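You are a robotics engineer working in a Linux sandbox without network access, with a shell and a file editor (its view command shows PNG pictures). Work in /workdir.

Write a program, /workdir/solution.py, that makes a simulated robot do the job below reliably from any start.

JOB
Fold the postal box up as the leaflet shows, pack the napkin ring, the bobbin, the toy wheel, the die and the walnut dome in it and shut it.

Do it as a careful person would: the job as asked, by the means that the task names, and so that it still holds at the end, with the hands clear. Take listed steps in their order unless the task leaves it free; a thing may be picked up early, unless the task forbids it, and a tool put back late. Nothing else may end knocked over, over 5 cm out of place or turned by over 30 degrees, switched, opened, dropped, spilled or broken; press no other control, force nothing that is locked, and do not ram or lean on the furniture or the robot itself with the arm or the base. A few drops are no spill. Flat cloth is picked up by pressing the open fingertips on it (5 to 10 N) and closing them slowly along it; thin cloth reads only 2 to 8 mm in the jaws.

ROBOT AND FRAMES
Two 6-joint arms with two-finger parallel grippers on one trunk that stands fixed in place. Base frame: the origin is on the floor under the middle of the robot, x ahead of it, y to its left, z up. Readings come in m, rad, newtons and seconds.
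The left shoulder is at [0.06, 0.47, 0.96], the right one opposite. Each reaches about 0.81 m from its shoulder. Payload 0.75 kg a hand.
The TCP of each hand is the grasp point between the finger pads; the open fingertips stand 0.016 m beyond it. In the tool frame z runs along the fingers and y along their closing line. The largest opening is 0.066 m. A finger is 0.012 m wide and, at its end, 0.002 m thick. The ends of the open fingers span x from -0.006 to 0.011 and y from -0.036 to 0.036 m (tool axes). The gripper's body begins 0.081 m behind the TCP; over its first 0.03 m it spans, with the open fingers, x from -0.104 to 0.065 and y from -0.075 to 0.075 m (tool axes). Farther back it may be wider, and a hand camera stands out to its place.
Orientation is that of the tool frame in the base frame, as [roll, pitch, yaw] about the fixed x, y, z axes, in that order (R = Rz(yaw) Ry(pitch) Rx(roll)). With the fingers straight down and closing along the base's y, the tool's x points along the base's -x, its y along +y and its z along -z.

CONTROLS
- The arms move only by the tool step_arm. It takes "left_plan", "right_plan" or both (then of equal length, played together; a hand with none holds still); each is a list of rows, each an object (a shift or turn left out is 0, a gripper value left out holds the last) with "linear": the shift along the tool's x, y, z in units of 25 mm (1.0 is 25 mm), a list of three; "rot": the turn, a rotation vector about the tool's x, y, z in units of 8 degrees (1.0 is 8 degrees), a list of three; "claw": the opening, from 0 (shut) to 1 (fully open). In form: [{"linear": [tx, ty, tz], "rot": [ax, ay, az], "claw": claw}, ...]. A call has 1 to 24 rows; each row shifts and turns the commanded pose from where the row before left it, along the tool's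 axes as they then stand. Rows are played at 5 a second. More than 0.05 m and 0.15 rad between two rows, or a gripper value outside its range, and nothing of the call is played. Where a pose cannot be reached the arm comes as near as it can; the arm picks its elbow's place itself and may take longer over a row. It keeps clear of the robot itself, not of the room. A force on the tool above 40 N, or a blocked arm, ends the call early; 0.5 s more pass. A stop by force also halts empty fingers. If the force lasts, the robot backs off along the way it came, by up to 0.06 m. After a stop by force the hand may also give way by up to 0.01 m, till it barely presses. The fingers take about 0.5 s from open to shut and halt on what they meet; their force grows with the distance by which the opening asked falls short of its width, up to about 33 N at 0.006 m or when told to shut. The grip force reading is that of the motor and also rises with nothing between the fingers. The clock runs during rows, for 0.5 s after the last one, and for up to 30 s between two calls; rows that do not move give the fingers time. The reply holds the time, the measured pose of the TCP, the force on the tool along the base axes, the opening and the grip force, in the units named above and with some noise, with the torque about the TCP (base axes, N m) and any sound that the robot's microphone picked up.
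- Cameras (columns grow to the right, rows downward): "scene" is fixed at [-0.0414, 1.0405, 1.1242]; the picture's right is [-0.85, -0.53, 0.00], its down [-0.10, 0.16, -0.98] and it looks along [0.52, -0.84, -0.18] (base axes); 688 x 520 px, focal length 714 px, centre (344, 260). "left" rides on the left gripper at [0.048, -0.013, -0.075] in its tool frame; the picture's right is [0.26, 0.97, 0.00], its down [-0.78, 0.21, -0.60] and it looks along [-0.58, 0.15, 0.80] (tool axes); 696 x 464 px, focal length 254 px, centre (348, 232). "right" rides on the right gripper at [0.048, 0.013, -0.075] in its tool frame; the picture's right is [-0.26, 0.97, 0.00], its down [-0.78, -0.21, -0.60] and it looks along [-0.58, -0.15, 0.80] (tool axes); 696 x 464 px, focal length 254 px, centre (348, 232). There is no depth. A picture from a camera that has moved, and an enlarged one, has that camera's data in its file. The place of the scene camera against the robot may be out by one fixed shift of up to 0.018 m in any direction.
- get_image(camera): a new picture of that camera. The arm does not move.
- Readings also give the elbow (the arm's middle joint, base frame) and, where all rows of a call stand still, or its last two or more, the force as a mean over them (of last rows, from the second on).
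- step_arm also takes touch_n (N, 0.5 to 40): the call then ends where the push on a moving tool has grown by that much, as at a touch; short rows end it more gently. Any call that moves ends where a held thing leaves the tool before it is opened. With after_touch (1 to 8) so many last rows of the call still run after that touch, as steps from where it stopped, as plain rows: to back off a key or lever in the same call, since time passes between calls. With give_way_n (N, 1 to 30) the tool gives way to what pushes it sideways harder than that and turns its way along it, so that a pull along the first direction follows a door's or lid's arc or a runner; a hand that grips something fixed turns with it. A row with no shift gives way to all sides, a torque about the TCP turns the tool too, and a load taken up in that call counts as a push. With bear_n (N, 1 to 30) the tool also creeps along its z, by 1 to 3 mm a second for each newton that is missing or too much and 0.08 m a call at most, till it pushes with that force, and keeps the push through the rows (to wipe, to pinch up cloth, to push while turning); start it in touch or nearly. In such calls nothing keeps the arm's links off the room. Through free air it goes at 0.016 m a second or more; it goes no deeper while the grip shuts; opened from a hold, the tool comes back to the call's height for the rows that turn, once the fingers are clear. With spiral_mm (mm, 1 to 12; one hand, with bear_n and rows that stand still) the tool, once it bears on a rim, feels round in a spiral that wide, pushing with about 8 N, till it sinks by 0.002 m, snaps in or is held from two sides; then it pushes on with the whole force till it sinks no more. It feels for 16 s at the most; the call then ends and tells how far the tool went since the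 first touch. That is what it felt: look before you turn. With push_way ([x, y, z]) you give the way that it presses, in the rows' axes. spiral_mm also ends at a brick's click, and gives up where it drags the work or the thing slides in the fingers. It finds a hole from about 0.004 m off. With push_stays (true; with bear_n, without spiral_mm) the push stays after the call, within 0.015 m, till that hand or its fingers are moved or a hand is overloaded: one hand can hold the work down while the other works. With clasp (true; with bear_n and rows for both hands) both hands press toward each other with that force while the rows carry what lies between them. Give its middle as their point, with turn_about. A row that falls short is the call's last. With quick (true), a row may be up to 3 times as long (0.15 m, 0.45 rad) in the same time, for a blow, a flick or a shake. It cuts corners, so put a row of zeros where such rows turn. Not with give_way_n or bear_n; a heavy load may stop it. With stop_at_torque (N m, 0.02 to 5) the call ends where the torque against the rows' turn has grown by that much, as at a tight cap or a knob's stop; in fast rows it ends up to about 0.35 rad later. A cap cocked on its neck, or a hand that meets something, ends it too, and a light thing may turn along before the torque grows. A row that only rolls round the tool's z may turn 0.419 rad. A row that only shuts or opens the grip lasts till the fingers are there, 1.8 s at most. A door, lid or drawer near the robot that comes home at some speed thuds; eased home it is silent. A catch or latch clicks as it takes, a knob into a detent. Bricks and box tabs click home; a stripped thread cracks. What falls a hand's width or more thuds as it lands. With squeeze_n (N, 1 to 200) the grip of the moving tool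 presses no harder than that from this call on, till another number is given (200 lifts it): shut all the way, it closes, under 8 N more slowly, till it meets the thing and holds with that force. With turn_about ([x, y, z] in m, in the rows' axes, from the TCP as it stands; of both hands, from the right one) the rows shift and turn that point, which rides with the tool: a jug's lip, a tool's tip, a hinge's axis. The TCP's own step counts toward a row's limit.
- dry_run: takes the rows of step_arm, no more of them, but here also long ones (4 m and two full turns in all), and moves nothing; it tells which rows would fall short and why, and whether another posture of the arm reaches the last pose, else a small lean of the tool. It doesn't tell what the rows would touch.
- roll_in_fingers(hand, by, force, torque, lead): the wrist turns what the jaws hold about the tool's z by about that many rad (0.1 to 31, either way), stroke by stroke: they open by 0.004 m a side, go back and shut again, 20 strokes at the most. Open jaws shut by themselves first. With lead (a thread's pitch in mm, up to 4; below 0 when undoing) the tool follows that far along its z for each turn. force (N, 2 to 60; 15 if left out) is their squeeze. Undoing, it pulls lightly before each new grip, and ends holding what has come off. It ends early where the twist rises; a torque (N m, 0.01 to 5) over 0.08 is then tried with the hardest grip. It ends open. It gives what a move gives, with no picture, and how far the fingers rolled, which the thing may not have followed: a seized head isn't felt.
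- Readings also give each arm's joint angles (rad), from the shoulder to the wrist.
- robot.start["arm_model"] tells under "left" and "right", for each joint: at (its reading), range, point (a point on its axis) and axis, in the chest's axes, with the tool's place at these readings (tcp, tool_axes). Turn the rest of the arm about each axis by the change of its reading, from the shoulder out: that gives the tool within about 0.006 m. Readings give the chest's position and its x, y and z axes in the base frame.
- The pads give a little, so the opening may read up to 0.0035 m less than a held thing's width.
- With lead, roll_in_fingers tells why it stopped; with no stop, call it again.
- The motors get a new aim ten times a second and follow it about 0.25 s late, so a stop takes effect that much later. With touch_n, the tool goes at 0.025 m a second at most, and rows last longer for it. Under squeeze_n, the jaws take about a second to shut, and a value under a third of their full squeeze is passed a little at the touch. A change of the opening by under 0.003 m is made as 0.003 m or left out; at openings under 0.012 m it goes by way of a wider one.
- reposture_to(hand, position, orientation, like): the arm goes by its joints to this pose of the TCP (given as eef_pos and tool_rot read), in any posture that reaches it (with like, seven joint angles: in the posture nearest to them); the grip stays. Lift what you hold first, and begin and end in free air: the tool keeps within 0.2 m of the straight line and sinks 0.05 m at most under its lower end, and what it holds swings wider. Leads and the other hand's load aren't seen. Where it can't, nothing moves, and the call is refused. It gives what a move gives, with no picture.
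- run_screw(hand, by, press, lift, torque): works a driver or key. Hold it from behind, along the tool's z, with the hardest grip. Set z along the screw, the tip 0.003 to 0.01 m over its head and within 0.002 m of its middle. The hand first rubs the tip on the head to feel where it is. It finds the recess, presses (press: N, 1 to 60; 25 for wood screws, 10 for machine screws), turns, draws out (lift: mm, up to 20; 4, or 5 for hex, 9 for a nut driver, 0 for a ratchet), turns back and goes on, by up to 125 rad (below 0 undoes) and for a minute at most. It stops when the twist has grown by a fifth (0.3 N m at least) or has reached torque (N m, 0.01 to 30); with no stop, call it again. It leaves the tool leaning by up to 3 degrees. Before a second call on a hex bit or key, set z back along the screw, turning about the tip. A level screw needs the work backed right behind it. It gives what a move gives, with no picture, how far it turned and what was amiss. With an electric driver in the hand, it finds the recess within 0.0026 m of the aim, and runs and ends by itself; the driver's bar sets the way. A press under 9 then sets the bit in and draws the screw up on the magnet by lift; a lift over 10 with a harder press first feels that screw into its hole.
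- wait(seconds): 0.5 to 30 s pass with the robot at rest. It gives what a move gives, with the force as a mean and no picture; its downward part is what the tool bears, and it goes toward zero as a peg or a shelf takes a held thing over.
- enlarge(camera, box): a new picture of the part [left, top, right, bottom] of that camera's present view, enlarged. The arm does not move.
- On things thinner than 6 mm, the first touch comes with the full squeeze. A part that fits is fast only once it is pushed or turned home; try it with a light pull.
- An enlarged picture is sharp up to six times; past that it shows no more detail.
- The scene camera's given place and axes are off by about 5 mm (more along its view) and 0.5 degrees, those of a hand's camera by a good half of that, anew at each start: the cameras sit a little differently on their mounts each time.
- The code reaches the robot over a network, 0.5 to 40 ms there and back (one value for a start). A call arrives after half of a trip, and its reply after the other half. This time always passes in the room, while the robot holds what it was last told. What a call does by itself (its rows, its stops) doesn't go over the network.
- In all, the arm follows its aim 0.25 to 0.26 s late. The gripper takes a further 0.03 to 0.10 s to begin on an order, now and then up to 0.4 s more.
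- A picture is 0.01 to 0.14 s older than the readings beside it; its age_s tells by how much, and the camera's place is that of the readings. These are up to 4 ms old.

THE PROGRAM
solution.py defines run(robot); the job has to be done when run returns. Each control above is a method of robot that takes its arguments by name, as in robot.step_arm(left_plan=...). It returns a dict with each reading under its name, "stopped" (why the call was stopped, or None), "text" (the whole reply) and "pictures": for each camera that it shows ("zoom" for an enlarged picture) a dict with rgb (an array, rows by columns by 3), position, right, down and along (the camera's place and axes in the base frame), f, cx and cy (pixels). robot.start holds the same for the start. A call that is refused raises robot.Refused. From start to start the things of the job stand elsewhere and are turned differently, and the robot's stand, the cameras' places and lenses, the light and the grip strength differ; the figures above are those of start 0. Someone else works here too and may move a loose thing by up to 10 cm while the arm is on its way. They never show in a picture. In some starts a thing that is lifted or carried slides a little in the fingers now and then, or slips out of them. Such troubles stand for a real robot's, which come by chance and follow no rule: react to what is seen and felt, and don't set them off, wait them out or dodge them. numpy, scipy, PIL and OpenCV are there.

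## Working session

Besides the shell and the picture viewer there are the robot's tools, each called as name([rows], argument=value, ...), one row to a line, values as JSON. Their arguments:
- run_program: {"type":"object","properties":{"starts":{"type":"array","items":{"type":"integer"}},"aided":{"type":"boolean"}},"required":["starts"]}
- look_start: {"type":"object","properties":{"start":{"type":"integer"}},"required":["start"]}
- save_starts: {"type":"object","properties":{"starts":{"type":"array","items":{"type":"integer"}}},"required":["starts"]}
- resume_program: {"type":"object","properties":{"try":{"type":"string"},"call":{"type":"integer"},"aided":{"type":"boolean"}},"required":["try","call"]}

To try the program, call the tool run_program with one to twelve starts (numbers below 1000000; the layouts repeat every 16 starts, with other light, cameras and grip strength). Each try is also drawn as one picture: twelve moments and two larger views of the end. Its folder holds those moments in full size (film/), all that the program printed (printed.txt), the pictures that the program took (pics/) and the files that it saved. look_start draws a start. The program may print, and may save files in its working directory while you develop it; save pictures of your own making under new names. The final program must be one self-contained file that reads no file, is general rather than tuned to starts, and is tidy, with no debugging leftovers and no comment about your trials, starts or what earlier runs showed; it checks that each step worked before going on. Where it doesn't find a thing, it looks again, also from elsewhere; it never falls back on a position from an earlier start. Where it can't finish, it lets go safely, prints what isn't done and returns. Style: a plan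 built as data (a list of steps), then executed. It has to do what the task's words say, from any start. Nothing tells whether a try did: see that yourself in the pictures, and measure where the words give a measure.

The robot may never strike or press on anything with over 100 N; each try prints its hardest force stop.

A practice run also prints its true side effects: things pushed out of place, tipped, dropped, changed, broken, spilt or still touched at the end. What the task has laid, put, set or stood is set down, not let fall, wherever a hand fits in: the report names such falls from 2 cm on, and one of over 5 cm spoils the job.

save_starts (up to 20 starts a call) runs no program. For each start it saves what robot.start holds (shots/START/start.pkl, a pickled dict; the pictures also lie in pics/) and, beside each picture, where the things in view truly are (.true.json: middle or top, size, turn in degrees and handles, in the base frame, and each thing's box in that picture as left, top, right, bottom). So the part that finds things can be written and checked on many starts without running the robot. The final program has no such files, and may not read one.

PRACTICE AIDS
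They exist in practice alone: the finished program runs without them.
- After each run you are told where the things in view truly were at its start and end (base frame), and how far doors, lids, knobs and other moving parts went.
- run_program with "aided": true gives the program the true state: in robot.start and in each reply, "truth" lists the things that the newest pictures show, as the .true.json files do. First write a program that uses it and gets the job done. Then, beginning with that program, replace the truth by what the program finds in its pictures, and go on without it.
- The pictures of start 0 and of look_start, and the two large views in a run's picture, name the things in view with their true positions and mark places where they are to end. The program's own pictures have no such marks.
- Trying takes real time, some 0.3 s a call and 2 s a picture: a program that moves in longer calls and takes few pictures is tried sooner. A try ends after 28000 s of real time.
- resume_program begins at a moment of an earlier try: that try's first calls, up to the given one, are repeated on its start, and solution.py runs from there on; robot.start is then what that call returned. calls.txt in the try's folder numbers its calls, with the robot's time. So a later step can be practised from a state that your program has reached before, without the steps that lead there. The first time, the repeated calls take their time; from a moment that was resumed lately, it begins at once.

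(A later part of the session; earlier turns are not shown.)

View /workdir/pics/a.png

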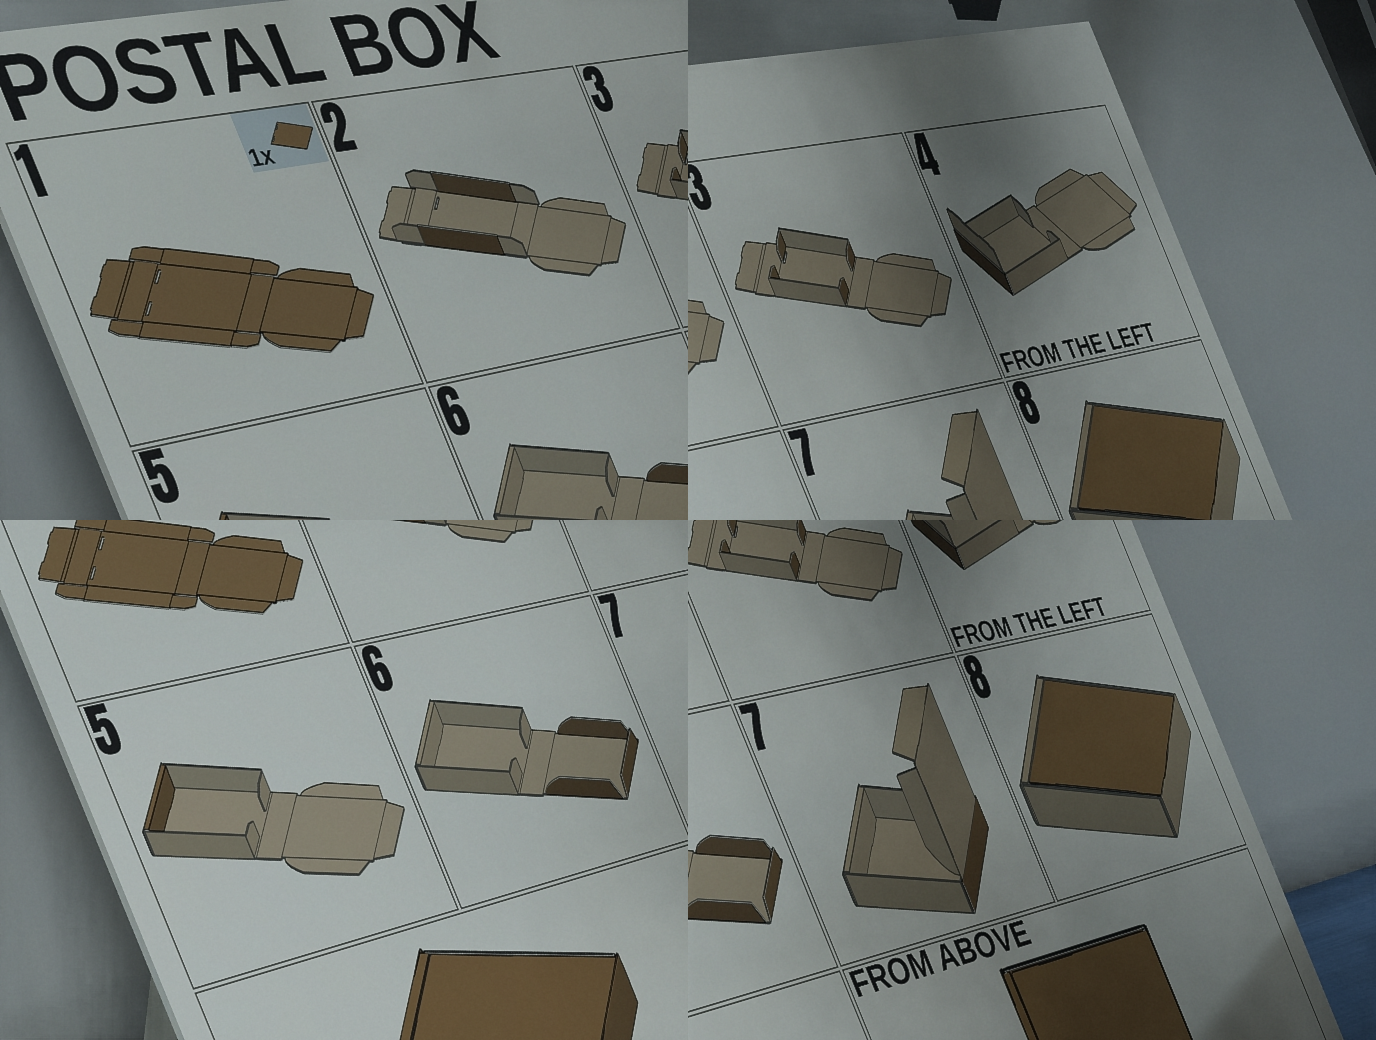

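View /workdir/pics/b.png

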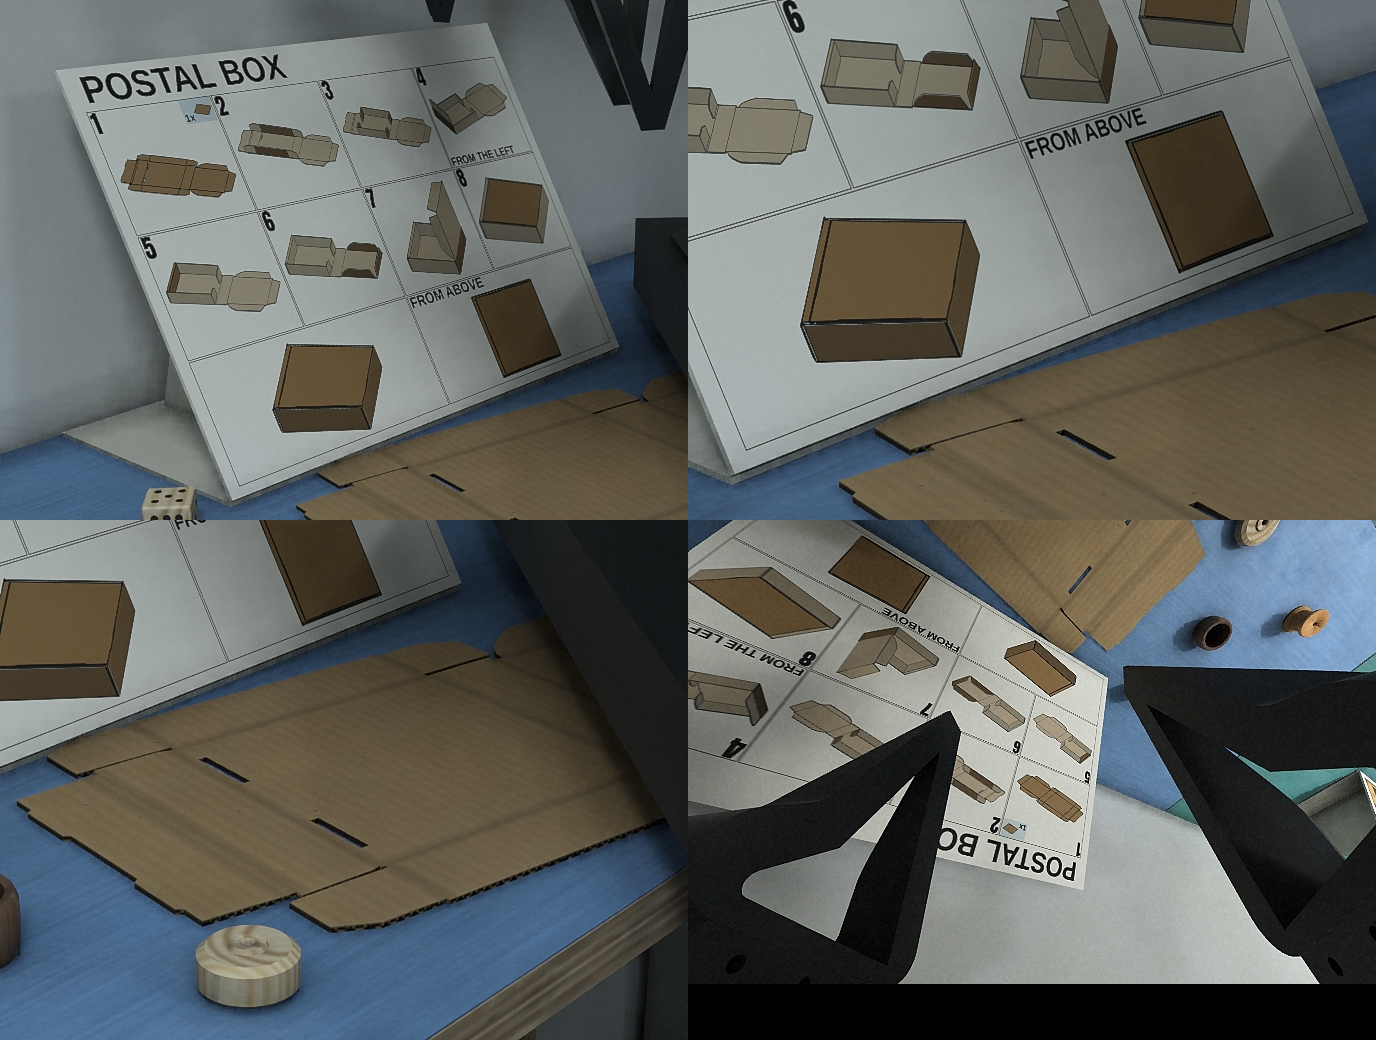

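View /workdir/runs/002_start13/film.png

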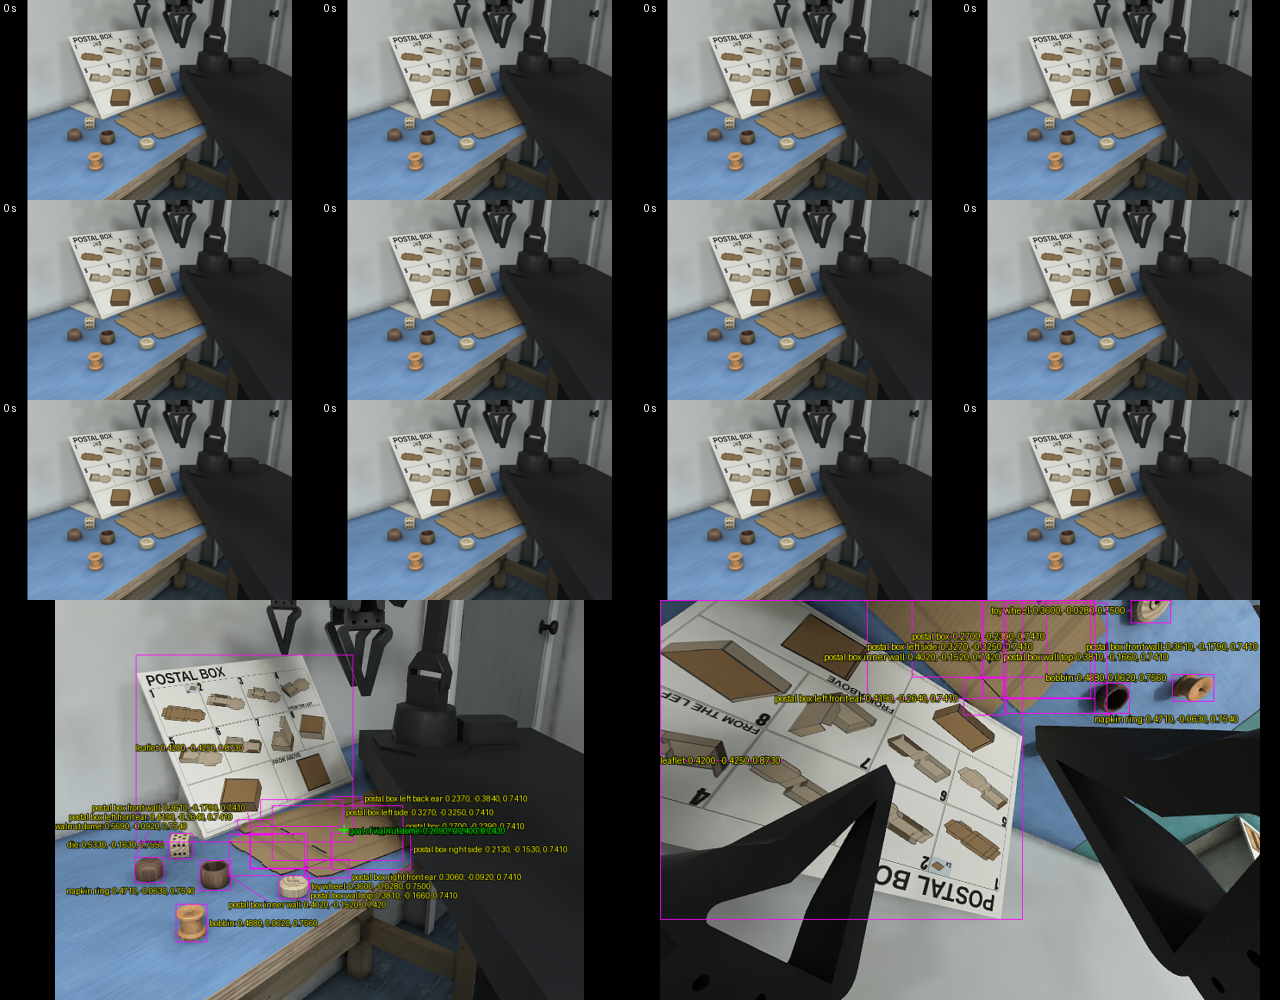

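```bash
cd /workdir; pip list 2>/dev/null | head -50; which gcc g++ cc clang; cat > solution.py <<'E'
import time, os, numpy as np
def run(robot):
    print(os.getcwd(), os.listdir('.'))
    def show(r,t0):
        print('dt',round(time.time()-t0,2), list(r.keys()), list(r.get('pictures',{}).keys()))
        print(r['text'])
    t=time.time(); r=robot.step_arm(right_plan=[{"linear":[0,0,0]}]*2); show(r,t)
    t=time.time(); r=robot.step_arm(right_plan=[{"linear":[0,0,0]}]*2); show(r,t)
    t=time.time(); r=robot.step_arm(right_plan=[{"linear":[-1,0,0]}]*4); show(r,t)
    t=time.time(); r=robot.step_arm(right_plan=[{"linear":[0,0,0]}]*2); show(r,t)
    t=time.time(); r=robot.step_arm(right_plan=[{"linear":[0,0,0]}]*24); show(r,t)
    t=time.time(); r=robot.wait(seconds=2); show(r,t)
    t=time.time(); r=robot.dry_run(right_plan=[{"linear":[0,0,4]}]*8); show(r,t)
    t=time.time(); r=robot.step_arm(right_plan=[{"linear":[0,0,0.1]}]*4); show(r,t)
    t=time.time(); r=robot.step_arm(right_plan=[{"linear":[0,0,-0.1]}]*4); show(r,t)
    t=time.time(); r=robot.get_image(camera='right'); show(r,t)
    t=time.time(); r=robot.get_image(camera='scene'); show(r,t)
E
```

```text
which: no gcc in (/usr/local/sbin:/usr/local/bin:/usr/sbin:/usr/bin:/sbin:/bin)
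which: no g++ in (/usr/local/sbin:/usr/local/bin:/usr/sbin:/usr/bin:/sbin:/bin)
which: no cc in (/usr/local/sbin:/usr/local/bin:/usr/sbin:/usr/bin:/sbin:/bin)
which: no clang in (/usr/local/sbin:/usr/local/bin:/usr/sbin:/usr/bin:/sbin:/bin)
```

run_program(starts=[14])

```text
start 14: the program ran to its end; ended at 15 s after 11 calls; force stops 0; side effects: none; picture: runs/003_start14/film.png
truly, at the start (base frame, m): postal box middle [0.531, -0.196, 0.741], turned -175.0 degrees; napkin ring middle [0.456, 0.033, 0.754], turned -90.0 degrees; postal box inside top [0.531, -0.197, 0.743], turned -175.0 degrees; bobbin middle [0.549, 0.169, 0.756], turned -86.0 degrees; toy wheel middle [0.604, 0.059, 0.75], turned -82.0 degrees; die middle [0.572, 0.23, 0.755], turned -72.0 degrees; walnut dome middle [0.642, 0.137, 0.754], turned -84.0 degrees; postal box right side middle [0.428, -0.205, 0.741], turned to 0.0 degrees (shut 90.0, open 0.0); postal box right front ear middle [0.418, -0.095, 0.741], turned to -0.0 degrees (shut 90.0, open 0.0); postal box right back ear middle [0.438, -0.312, 0.741], turned to 0.0 degrees (shut 90.0, open 0.0); postal box front wall middle [0.521, -0.088, 0.741], turned to -0.0 degrees (shut 90.0, open 0.0); postal box wall top middle [0.519, -0.063, 0.741], turned to 0.0 degrees (shut 90.0, open 0.0); postal box inner wall middle [0.517, -0.039, 0.741], turned to 0.0 degrees (shut 90.0, open 0.0); postal box back wall middle [0.54, -0.304, 0.741], turned to -0.0 degrees (shut 90.0, open 0.0); brass corner pin middle [0.347, 0.433, 0.788], turned -90.0 degrees; brass corner pin middle [0.299, 0.433, 0.788], turned -90.0 degrees
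truly, at the end (base frame, m): postal box middle [0.531, -0.196, 0.741], turned -175.0 degrees; napkin ring middle [0.456, 0.033, 0.754], turned -90.0 degrees; postal box inside top [0.531, -0.197, 0.743], turned -175.0 degrees; bobbin middle [0.549, 0.169, 0.756], turned -86.0 degrees; toy wheel middle [0.604, 0.059, 0.75], turned -82.0 degrees; die middle [0.572, 0.23, 0.755], turned -72.0 degrees; walnut dome middle [0.642, 0.137, 0.754], turned -84.0 degrees; postal box right side middle [0.428, -0.205, 0.741], turned to 0.0 degrees (shut 90.0, open 0.0); postal box front wall middle [0.521, -0.088, 0.741], turned to -0.0 degrees (shut 90.0, open 0.0); postal box right front ear middle [0.418, -0.095, 0.741], turned to -0.0 degrees (shut 90.0, open 0.0); postal box wall top middle [0.519, -0.063, 0.741], turned to 0.0 degrees (shut 90.0, open 0.0); postal box inner wall middle [0.517, -0.039, 0.741], turned to 0.0 degrees (shut 90.0, open 0.0); postal box back wall middle [0.54, -0.304, 0.741], turned to -0.0 degrees (shut 90.0, open 0.0); postal box right back ear middle [0.438, -0.312, 0.741], turned to 0.0 degrees (shut 90.0, open 0.0); postal box left side middle [0.633, -0.187, 0.741], turned to 0.0 degrees (shut 90.0, open 0.0); postal box left front ear middle [0.623, -0.077, 0.741], turned to -0.0 degrees (shut 90.0, open 0.0)
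truly, parts that move: postal box right side turns from 90 (shut) to 0 (open) degrees: 0 at the start, 0 to 0 on the way, 0 at the end; postal box right front ear turns from 90 (shut) to 0 (open) degrees: -0 at the start, -0 to -0 on the way, -0 at the end; postal box right back ear turns from 90 (shut) to 0 (open) degrees: 0 at the start, 0 to 0 on the way, 0 at the end; postal box front wall turns from 90 (shut) to 0 (open) degrees: -0 at the start, -0 to -0 on the way, -0 at the end; postal box wall top turns from 90 (shut) to 0 (open) degrees: 0 at the start, 0 to 0 on the way, 0 at the end; postal box inner wall turns from 90 (shut) to 0 (open) degrees: 0 at the start, 0 to 0 on the way, 0 at the end; postal box back wall turns from 90 (shut) to 0 (open) degrees: -0 at the start, -0 to -0 on the way, -0 at the end; postal box left side turns from 90 (shut) to 0 (open) degrees: 0 at the start, 0 to 0 on the way, 0 at the end
k', 'left_eef_pos', 'left_tool_rot', 'left_force', 'left_wrist_torque', 'left_grip_width', 'left_finger_force', 'left_joint angles', 'left_elbow', 'right_eef_pos', 'right_tool_rot', 'right_force', 'right_wrist_torque', 'right_grip_width', 'right_finger_force', 'right_joint angles', 'right_elbow', "right joints allow a turn about the tool's z of", 'chest position', 'chest axes', 'pictures'] []
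clock: 13.4
left_eef_pos: [0.3602, 0.2126, 1.0451]
left_tool_rot: [3.133, -0.007, 3.14]
left_force: [0.2, 0.4, 0.4]
left_wrist_torque: [-0.01, -0.01, -0.01]
left_grip_width: 0.066
left_finger_force: 0.1
left_joint angles: [0.71, 0.129, 0.0, 1.457, -0.002, 1.566, 0.707]
left_elbow: [0.1339, 0.4062, 1.25]
right_eef_pos: [0.4826, -0.167, 0.9802]
right_tool_rot: [3.142, -0.001, -3.14]
right_force: [1.2, 1.4, 1.2]
right_wrist_torque: [-0.05, 0.08, 0.0]
right_grip_width: 0.066
right_finger_force: 0.0
right_joint angles: [0.621, 0.609, 0.0, 0.935, 0.002, 1.599, 0.62]
right_elbow: [0.2389, -0.3421, 1.1719]
right joints allow a turn about the tool's z of: [2.443, -3.665]
chest position: [0.0001, 0.0, 0.96]
chest axes: [[1.0, 0.0, 0.0], [0.0, 1.0, 0.0], [0.0, 0.0, 1.0]]
dt 0.45 ['stopped', 'text', 'clock', 'left_eef_pos', 'left_tool_rot', 'left_force', 'left_wrist_torque', 'left_grip_width', 'left_finger_force', 'left_joint angles', 'left_elbow', 'right_eef_pos', 'right_tool_rot', 'right_force', 'right_wrist_torque', 'right_grip_width', 'right_finger_force', 'right_joint angles', 'right_elbow', "right joints allow a turn about the tool's z of", 'chest position', 'chest axes', 'pictures'] []
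clock: 14.7
left_eef_pos: [0.3601, 0.2126, 1.0451]
left_tool_rot: [3.133, -0.007, 3.14]
left_force: [-0.3, 0.6, 0.2]
left_wrist_torque: [-0.05, 0.04, 0.0]
left_grip_width: 0.066
left_finger_force: 0.1
left_joint angles: [0.71, 0.129, 0.0, 1.457, -0.002, 1.566, 0.707]
left_elbow: [0.1339, 0.4062, 1.25]
right_eef_pos: [0.4816, -0.1676, 0.9855]
right_tool_rot: [-3.138, -0.007, -3.14]
right_force: [-6.4, -4.4, -2.7]
right_wrist_torque: [0.07, -0.1, -0.03]
right_grip_width: 0.066
right_finger_force: 0.0
right_joint angles: [0.621, 0.611, 0.0, 0.915, 0.002, 1.625, 0.618]
right_elbow: [0.2391, -0.341, 1.172]
right joints allow a turn about the tool's z of: [2.443, -3.665]
chest position: [0.0001, 0.0, 0.96]
chest axes: [[1.0, 0.0, 0.0], [0.0, 1.0, 0.0], [0.0, 0.0, 1.0]]
dt 0.99 ['stopped', 'text', 'taken', 'pictures'] ['right']
taken
dt 0.37 ['stopped', 'text', 'taken', 'pictures'] ['scene']
taken
```

```bash
cd /workdir; grep -v -E "^left|^chest|elbow|allow" runs/003_start14/printed.txt | sed -E "s/\['stopped.*'pictures'\]//" 
```

```text
/workdir/runs/003_start14 ['.link', 'solution.py', 'printed.txt', 'pics']
clock: 1.0
right_eef_pos: [0.3828, -0.1684, 0.9843]
right_tool_rot: [-3.131, -0.007, -3.14]
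right_force: [-0.9, -0.4, -0.3]
right_mean force: [-0.51, -0.77, -0.41]
right_wrist_torque: [0.11, -0.05, -0.01]
right_grip_width: 0.066
right_finger_force: 0.0
right_joint angles: [0.752, 0.307, 0.0, 1.41, -0.003, 1.436, 0.75]
clock: 1.9
right_eef_pos: [0.3827, -0.1683, 0.9843]
right_tool_rot: [-3.131, -0.007, -3.14]
right_force: [-0.2, -0.6, 0.1]
right_mean force: [-0.45, -0.86, -0.81]
right_wrist_torque: [0.11, -0.05, 0.02]
right_grip_width: 0.066
right_finger_force: 0.0
right_joint angles: [0.752, 0.307, 0.0, 1.41, -0.003, 1.438, 0.75]
clock: 3.2
right_eef_pos: [0.48, -0.1672, 0.987]
right_tool_rot: [-3.138, -0.006, -3.14]
right_force: [-6.1, -3.5, -2.3]
right_wrist_torque: [0.02, -0.13, -0.01]
right_grip_width: 0.066
right_finger_force: 0.0
right_joint angles: [0.625, 0.604, 0.0, 0.922, 0.0, 1.623, 0.621]
clock: 4.2
right_eef_pos: [0.4811, -0.1671, 0.9875]
right_tool_rot: [-3.138, -0.004, -3.138]
right_force: [-5.8, -3.9, -1.4]
right_mean force: [-6.36, -4.58, -2.43]
right_wrist_torque: [0.03, -0.09, 0.02]
right_grip_width: 0.066
right_finger_force: 0.0
right_joint angles: [0.623, 0.607, 0.0, 0.915, 0.0, 1.625, 0.62]
clock: 9.5
right_eef_pos: [0.4818, -0.1672, 0.9877]
right_tool_rot: [-3.14, -0.004, -3.14]
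right_force: [-4.6, -3.3, -1.1]
right_mean force: [-5.29, -3.58, -1.78]
right_wrist_torque: [0.05, -0.07, -0.02]
right_grip_width: 0.066
right_finger_force: 0.0
right_joint angles: [0.623, 0.609, 0.0, 0.911, 0.002, 1.627, 0.62]
clock: 12.0
right_eef_pos: [0.482, -0.1673, 0.9877]
right_tool_rot: [-3.14, -0.004, -3.14]
right_force: [-2.9, -2.3, -0.8]
right_mean force: [-3.94, -2.61, -1.05]
right_wrist_torque: [0.03, -0.05, -0.03]
right_grip_width: 0.066
right_finger_force: 0.1
right_joint angles: [0.621, 0.609, 0.0, 0.909, 0.002, 1.627, 0.62]
dt 0.12  []
right hand would fall short: row 4, 5, 6, 7, 8 (row 4: joint 2 at its end (1 is at the shoulder); short by 0.01 m and 0.0 rad; no clear posture reaches the last pose from here)
clock: 13.4
right_eef_pos: [0.4826, -0.167, 0.9802]
right_tool_rot: [3.142, -0.001, -3.14]
right_force: [1.2, 1.4, 1.2]
right_wrist_torque: [-0.05, 0.08, 0.0]
right_grip_width: 0.066
right_finger_force: 0.0
right_joint angles: [0.621, 0.609, 0.0, 0.935, 0.002, 1.599, 0.62]
clock: 14.7
right_eef_pos: [0.4816, -0.1676, 0.9855]
right_tool_rot: [-3.138, -0.007, -3.14]
right_force: [-6.4, -4.4, -2.7]
right_wrist_torque: [0.07, -0.1, -0.03]
right_grip_width: 0.066
right_finger_force: 0.0
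right_joint angles: [0.621, 0.611, 0.0, 0.915, 0.002, 1.625, 0.618]
dt 0.99  ['right']
taken
dt 0.37  ['scene']
taken
```

```bash
mkdir -p /workdir/dev; cd /workdir; cat > dev/base.py <<'E'
import numpy as np, pickle, time
from scipy.spatial.transform import Rotation as Rot
def rv(v): return Rot.from_rotvec(v).as_matrix()
def lg(R): return Rot.from_matrix(R).as_rotvec()
def rpy(a): return Rot.from_euler('xyz',a).as_matrix()
def unit(v):
    v=np.asarray(v,float); return v/np.linalg.norm(v)
def frame(z,y):
    z=unit(z); y=np.asarray(y,float); y=unit(y-z*(y@z)); return np.column_stack([np.cross(y,z),y,z])
class Kin:
    def __init__(s,m,chest):
        s.at=np.array(m['at']); s.rng=np.array(m['range']); s.pt=np.array(m['point'])+chest
        s.ax=np.array([unit(a) if np.any(a) else np.zeros(3) for a in m['axis']])
        s.tcp=np.array(m['tcp'])+chest
        U,_,V=np.linalg.svd(np.array(m['tool_axes']).T); s.R=U@V
    def fk(s,q,full=False):
        R=np.eye(3); t=np.zeros(3); A=[];P=[]
        for i in range(7):
            A.append(R@s.ax[i]); P.append(R@s.pt[i]+t)
            Ri=rv(s.ax[i]*(q[i]-s.at[i])); t=t+R@(s.pt[i]-Ri@s.pt[i]); R=R@Ri
        p=R@s.tcp+t
        if full:
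            A=np.array(A);P=np.array(P)
            return p,R@s.R,np.vstack([np.cross(A,p-P).T,A.T]),P
        return p,R@s.R
class Bot:
    def __init__(s,robot,cmd=None):
        s.robot=robot; s.r=dict(robot.start); s.log=[]
        s.cmd=cmd or {h:s.pose(h) for h in('left','right')}
        s.claw={h:min(1,s.r[h+'_grip_width']/0.066) for h in('left','right')}
    def pose(s,h): return np.array(s.r[h+'_eef_pos']),rpy(s.r[h+'_tool_rot'])
    def rows(s,h,p,R,n):
        p0,R0=s.cmd[h]; out=[]; w=lg(R0.T@R)/n; d=(np.asarray(p)-p0)/n
        for i in range(n):
            out.append({'linear':(R0.T@d/0.025).tolist(),'rot':(w/np.radians(8)).tolist()}); R0=R0@rv(w)
        s.cmd[h]=(np.array(p,float),R); return out
    def path(s,h,pts,step=0.04,turn=0.14):
        rows=[]
        for pt in pts:
            p,R=pt[0],pt[1]; p0,R0=s.cmd[h]
            n=max(1,int(np.ceil(max(np.linalg.norm(p-p0)/step,np.linalg.norm(lg(R0.T@R))/turn)-1e-9)))
            rr=s.rows(h,p,R,n)
            if len(pt)>2 and pt[2] is not None:
                c0=s.claw[h]
                for i,r in enumerate(rr): r['claw']=float(c0+(pt[2]-c0)*(i+1)/n)
                s.claw[h]=pt[2]
            rows+=rr
        return rows
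    def play(s,plans,**kw):
        n=max(len(v) for v in plans.values())
        for k in range(0,n,24):
            m=min(24,n-k)
            a={h+'_plan':(v[k:k+m]+[{'linear':[0,0,0]}]*m)[:m] for h,v in plans.items()}
            r=s.robot.step_arm(**a,**kw); s.r.update(r)
            s.log.append(dict(kind='move',r={k:v for k,v in r.items() if k!='pictures'},cmd=dict(s.cmd)))
            if r['stopped']:
                print('STOP',r['stopped'])
                for h in plans: s.cmd[h]=s.pose(h)
                return r['stopped']
    def go(s,h,pts,step=0.04,turn=0.14,still=0,**kw):
        return s.play({h:s.path(h,pts,step,turn)+[{'linear':[0,0,0]}]*still},**kw)
    def pic(s,cam,box=None):
        r=s.robot.enlarge(camera=cam,box=box) if box else s.robot.get_image(camera=cam)
        p=r['pictures']['zoom' if box else cam]
        s.truth={t['name']:t for t in r.get('truth',[])}
        s.log.append(dict(kind='pic',cam=cam,pic=p,r={k:v for k,v in s.r.items() if k!='pictures'},truth=s.truth,cmd=dict(s.cmd)))
        return p
    def rep(s,h,tag=''):
        p,R=s.pose(h); pc,Rc=s.cmd[h]
        print(tag,h,'t',s.r['clock'],'p',p.round(4),'err mm',((p-pc)*1e3).round(1),'deg',np.degrees(lg(R@Rc.T)).round(1),'F',s.r[h+'_force'],'w',s.r[h+'_grip_width'],'gf',s.r[h+'_finger_force'],'q',s.r[h+'_joint angles'])
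    def angles(s):
        print('   ',{k.replace('postal box ',''):t['now'] for k,t in s.truth.items() if 'now' in t}, [(t['centre'],t['yaw'],t['tilt']) for k,t in s.truth.items() if k=='postal box'])
    def save(s): pickle.dump(s.log,open('log.pkl','wb'))
E
cat > solution.py <<'E'
import sys; sys.path.insert(0,'/workdir/dev')
from base import *
def run(robot):
    b=Bot(robot)
    def look(cam,at,right):
        # tool pose that puts the right camera at cam, looking at at
        al=unit(np.array(at)-np.array(cam)); rt=np.array(right,float); rt=unit(rt-al*(rt@al)); dn=np.cross(al,rt)
        C=np.array([[-0.26,0.97,0],[-0.78,-0.21,-0.6],[-0.58,-0.15,0.8]]).T
        U,_,V=np.linalg.svd(C); C=U@V
        R=np.column_stack([rt,dn,al])@C.T
        return np.array(cam)-R@np.array([0.048,0.013,-0.075]),R
    D=frame([0,0,-1],[0,1,0])
    t0=time.time()
    for p in ([0.50,-0.25,0.95],[0.52,-0.15,0.90],[0.52,-0.30,0.88],[0.52,-0.42,0.88],[0.52,-0.10,0.84],[0.52,-0.20,0.84],[0.52,-0.30,0.84],[0.52,-0.40,0.84],[0.52,-0.50,0.84]):
        b.go('right',[(np.array(p),D)],still=2); b.rep('right'); b.pic('right'); b.angles()
        print(time.time()-t0)
    for c in (0.0,0.5):
        b.go('right',[(np.array(p),D,c)],still=4); b.rep('right'); b.pic('right')
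    b.pic('scene',[240,240,480,420])
    b.pic('scene',[220,140,340,240])
    b.save()
E
```

```text
(no output)
```

run_program(starts=[14], aided=true)

```text
start 14: the program ran to its end; ended at 20 s after 24 calls; force stops 0; side effects: none; picture: runs/004_start14/film.png
truly, at the start (base frame, m): postal box middle [0.531, -0.196, 0.741], turned -175.0 degrees; napkin ring middle [0.456, 0.033, 0.754], turned -90.0 degrees; postal box inside top [0.531, -0.197, 0.743], turned -175.0 degrees; bobbin middle [0.549, 0.169, 0.756], turned -86.0 degrees; toy wheel middle [0.604, 0.059, 0.75], turned -82.0 degrees; die middle [0.572, 0.23, 0.755], turned -72.0 degrees; walnut dome middle [0.642, 0.137, 0.754], turned -84.0 degrees; postal box right side middle [0.428, -0.205, 0.741], turned to 0.0 degrees (shut 90.0, open 0.0); postal box right front ear middle [0.418, -0.095, 0.741], turned to -0.0 degrees (shut 90.0, open 0.0); postal box right back ear middle [0.438, -0.312, 0.741], turned to 0.0 degrees (shut 90.0, open 0.0); postal box front wall middle [0.521, -0.088, 0.741], turned to -0.0 degrees (shut 90.0, open 0.0); postal box wall top middle [0.519, -0.063, 0.741], turned to 0.0 degrees (shut 90.0, open 0.0); postal box inner wall middle [0.517, -0.039, 0.741], turned to 0.0 degrees (shut 90.0, open 0.0); postal box back wall middle [0.54, -0.304, 0.741], turned to -0.0 degrees (shut 90.0, open 0.0); brass corner pin middle [0.347, 0.433, 0.788], turned -90.0 degrees; brass corner pin middle [0.299, 0.433, 0.788], turned -90.0 degrees
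truly, at the end (base frame, m): postal box middle [0.531, -0.196, 0.741], turned -175.0 degrees; napkin ring middle [0.456, 0.033, 0.754], turned -90.0 degrees; postal box inside top [0.531, -0.197, 0.743], turned -175.0 degrees; bobbin middle [0.549, 0.169, 0.756], turned -86.0 degrees; toy wheel middle [0.604, 0.059, 0.75], turned -82.0 degrees; die middle [0.572, 0.23, 0.755], turned -72.0 degrees; walnut dome middle [0.642, 0.137, 0.754], turned -84.0 degrees; postal box lid flap middle [0.558, -0.504, 0.741], turned to 0.0 degrees (shut 90.0, open 0.0); postal box lid middle [0.549, -0.406, 0.741], turned to 0.0 degrees (shut 90.0, open 0.0); postal box right lid wing middle [0.457, -0.417, 0.741], turned to 0.0 degrees (shut 90.0, open 0.0); postal box left lid wing middle [0.643, -0.401, 0.741], turned to 0.0 degrees (shut 90.0, open 0.0); postal box back wall middle [0.54, -0.304, 0.741], turned to -0.0 degrees (shut 90.0, open 0.0); postal box right back ear middle [0.438, -0.312, 0.741], turned to 0.0 degrees (shut 90.0, open 0.0); postal box left back ear middle [0.643, -0.294, 0.741], turned to 0.0 degrees (shut 90.0, open 0.0); postal box right side middle [0.428, -0.205, 0.741], turned to 0.0 degrees (shut 90.0, open 0.0); brass corner pin middle [0.347, 0.433, 0.788], turned -90.0 degrees
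truly, parts that move: postal box right side turns from 90 (shut) to 0 (open) degrees: 0 at the start, 0 to 0 on the way, 0 at the end; postal box right front ear turns from 90 (shut) to 0 (open) degrees: -0 at the start, -0 to -0 on the way, -0 at the end; postal box right back ear turns from 90 (shut) to 0 (open) degrees: 0 at the start, 0 to 0 on the way, 0 at the end; postal box front wall turns from 90 (shut) to 0 (open) degrees: -0 at the start, -0 to -0 on the way, -0 at the end; postal box wall top turns from 90 (shut) to 0 (open) degrees: 0 at the start, 0 to 0 on the way, 0 at the end; postal box inner wall turns from 90 (shut) to 0 (open) degrees: 0 at the start, 0 to 0 on the way, 0 at the end; postal box back wall turns from 90 (shut) to 0 (open) degrees: -0 at the start, -0 to -0 on the way, -0 at the end; postal box left side turns from 90 (shut) to 0 (open) degrees: 0 at the start, 0 to 0 on the way, 0 at the end
'left back ear': 0.0, 'right side': 0.0, 'left side': 0.0} [([0.531, -0.196, 0.741], -175.0, 0)]
4.535311698913574
 right t 9.4 p [ 0.5214 -0.1003  0.8435] err mm [ 1.4 -0.3  3.5] deg [ 0.1 -0.3  0.1] F [-8.1, -7.1, -1.0] w 0.066 gf 0.2 q [0.675, 1.058, 0.0, 0.553, 0.0, 1.525, 0.672]
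    {'front wall': -0.0, 'wall top': 0.0, 'inner wall': 0.0, 'right front ear': -0.0, 'left front ear': -0.0, 'right side': 0.0, 'left side': 0.0, 'back wall': -0.0, 'right back ear': 0.0} [([0.531, -0.196, 0.741], -175.0, 0)]
5.789988279342651
 right t 11.0 p [ 0.5168 -0.1991  0.8242] err mm [ -3.2   0.9 -15.8] deg [-1.   1.5  0. ] F [6.7, 3.9, -0.8] w 0.066 gf 0.0 q [0.536, 0.796, 0.0, 1.127, 0.0, 1.25, 0.536]
    {'right side': 0.0, 'front wall': -0.0, 'back wall': -0.0, 'left side': 0.0, 'wall top': 0.0, 'right back ear': 0.0, 'right front ear': -0.0, 'inner wall': 0.0, 'left back ear': 0.0} [([0.531, -0.196, 0.741], -175.0, 0)]
6.838228702545166
 right t 12.6 p [ 0.5172 -0.2988  0.827 ] err mm [ -2.8   1.2 -13. ] deg [-0.4  1.6  0. ] F [6.2, 2.3, -1.3] w 0.066 gf 0.1 q [0.358, 0.642, 0.0, 1.405, 0.003, 1.124, 0.354]
    {'back wall': -0.0, 'right back ear': 0.0, 'lid': 0.0, 'left back ear': 0.0, 'right side': 0.0, 'right lid wing': 0.0, 'left side': 0.0, 'left lid wing': 0.0, 'front wall': -0.0} [([0.531, -0.196, 0.741], -175.0, 0)]
7.710921287536621
 right t 14.1 p [ 0.5183 -0.3974  0.8276] err mm [ -1.7   2.6 -12.4] deg [0.2 1.6 0.1] F [6.8, 0.8, -0.4] w 0.066 gf 0.0 q [0.154, 0.569, 0.0, 1.539, 0.009, 1.063, 0.148]
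    {'lid': 0.0, 'right lid wing': 0.0, 'back wall': -0.0, 'lid flap': 0.0, 'right back ear': 0.0, 'left lid wing': 0.0, 'left back ear': 0.0, 'right side': 0.0, 'left side': 0.0} [([0.531, -0.196, 0.741], -175.0, 0)]
8.530014991760254
 right t 15.7 p [ 0.5173 -0.4955  0.8273] err mm [ -2.7   4.5 -12.7] deg [0.8 1.6 0.1] F [5.6, -0.4, -1.5] w 0.066 gf 0.0 q [-0.061, 0.553, 0.0, 1.569, 0.014, 1.049, -0.07]
    {'lid flap': 0.0, 'lid': 0.0, 'right lid wing': 0.0, 'left lid wing': 0.0, 'back wall': -0.0, 'right back ear': 0.0, 'left back ear': 0.0, 'right side': 0.0} [([0.531, -0.196, 0.741], -175.0, 0)]
9.450608253479004
 right t 17.6 p [ 0.5172 -0.4964  0.8274] err mm [ -2.8   3.6 -12.6] deg [1.  1.6 0.3] F [4.4, -0.3, -1.9] w 0.0 gf 24.2 q [-0.065, 0.552, 0.0, 1.569, 0.017, 1.049, -0.08]
 right t 20.2 p [ 0.5168 -0.4964  0.8278] err mm [ -3.2   3.6 -12.2] deg [1.  1.7 0.3] F [-2.0, 0.0, 0.3] w 0.0329 gf 0.0 q [-0.065, 0.552, 0.0, 1.569, 0.017, 1.052, -0.08]
```

```bash
cd /workdir; cat > dev/mont.py <<'E'
import sys,glob
from PIL import Image, ImageDraw
def mont(files,out,cols=2,scale=1.0):
    ims=[Image.open(f).convert('RGB') for f in files]
    w=int(max(i.width for i in ims)*scale); h=int(max(i.height for i in ims)*scale)
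    W=Image.new('RGB',(w*cols,h*((len(ims)+cols-1)//cols)))
    for k,(i,f) in enumerate(zip(ims,files)):
        i=i.resize((int(i.width*scale),int(i.height*scale)),Image.LANCZOS)
        ImageDraw.Draw(i).text((3,3),f.split('/')[-1],fill=(255,255,0))
        W.paste(i,((k%cols)*w,(k//cols)*h))
    W.save(out)
if __name__=='__main__':
    mont(sys.argv[4:],sys.argv[1],int(sys.argv[2]),float(sys.argv[3]))
E
head -12 runs/004_start14/printed.txt; ls runs/004_start14/pics/*.png; python3 dev/mont.py pics/a.png 2 1 $(ls runs/004_start14/pics/*.png | sed -n 4,9p);  python3 dev/mont.py pics/b.png 2 1 $(ls runs/004_start14/pics/*.png | sed -n 11,16p)
```

```text
 right t 1.8 p [ 0.4973 -0.2497  0.9544] err mm [-2.7  0.3  4.4] deg [ 0.1 -0.2  0. ] F [-5.3, -2.5, -1.6] w 0.066 gf 0.0 q [0.466, 0.483, 0.0, 1.234, 0.0, 1.421, 0.466]
    {'back wall': -0.0, 'right side': 0.0, 'right back ear': 0.0, 'left side': 0.0, 'left back ear': 0.0, 'front wall': -0.0, 'lid': 0.0, 'right front ear': -0.0, 'right lid wing': 0.0} [([0.531, -0.196, 0.741], -175.0, 0)]
1.434199333190918
 right t 3.3 p [ 0.5203 -0.1513  0.9041] err mm [ 0.3 -1.3  4.1] deg [ 0.2 -0.3  0.1] F [-8.2, -5.9, -1.9] w 0.066 gf 0.2 q [0.606, 0.817, 0.0, 0.815, 0.0, 1.504, 0.602]
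    {'front wall': -0.0, 'wall top': 0.0, 'right side': 0.0, 'inner wall': 0.0, 'right front ear': -0.0, 'left side': 0.0, 'left front ear': -0.0, 'back wall': -0.0, 'right back ear': 0.0} [([0.531, -0.196, 0.741], -175.0, 0)]
2.419698476791382
 right t 5.1 p [ 0.5188 -0.2976  0.8671] err mm [ -1.2   2.4 -12.9] deg [-0.4  1.5 -0. ] F [6.9, 3.5, -0.7] w 0.066 gf 0.1 q [0.358, 0.59, 0.0, 1.356, 0.003, 1.225, 0.356]
    {'back wall': -0.0, 'right back ear': 0.0, 'lid': 0.0, 'left back ear': 0.0, 'right side': 0.0, 'right lid wing': 0.0, 'left side': 0.0, 'left lid wing': 0.0, 'front wall': -0.0} [([0.531, -0.196, 0.741], -175.0, 0)]
3.624722480773926
 right t 6.7 p [ 0.518  -0.4179  0.8668] err mm [ -2.    2.1 -13.2] deg [ 0.3  1.6 -0. ] F [6.0, 1.0, -1.6] w 0.066 gf 0.0 q [0.11, 0.497, 0.0, 1.517, 0.009, 1.155, 0.105]
    {'lid': 0.0, 'right lid wing': 0.0, 'lid flap': 0.0, 'back wall': -0.0, 'left lid wing': 0.0, 'right back ear': 0.0, 'left back ear': 0.0, 'right side': 0.0, 'left side': 0.0} [([0.531, -0.196, 0.741], -175.0, 0)]
4.535311698913574
runs/004_start14/pics/000_left.png
runs/004_start14/pics/000_right.png
runs/004_start14/pics/000_scene.png
runs/004_start14/pics/002_right.png
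runs/004_start14/pics/004_right.png
runs/004_start14/pics/007_right.png
runs/004_start14/pics/009_right.png
runs/004_start14/pics/011_right.png
runs/004_start14/pics/014_right.png
runs/004_start14/pics/016_right.png
runs/004_start14/pics/018_right.png
runs/004_start14/pics/020_right.png
runs/004_start14/pics/023_right.png
runs/004_start14/pics/025_right.png
runs/004_start14/pics/026_zoom.png
runs/004_start14/pics/027_zoom.png
```

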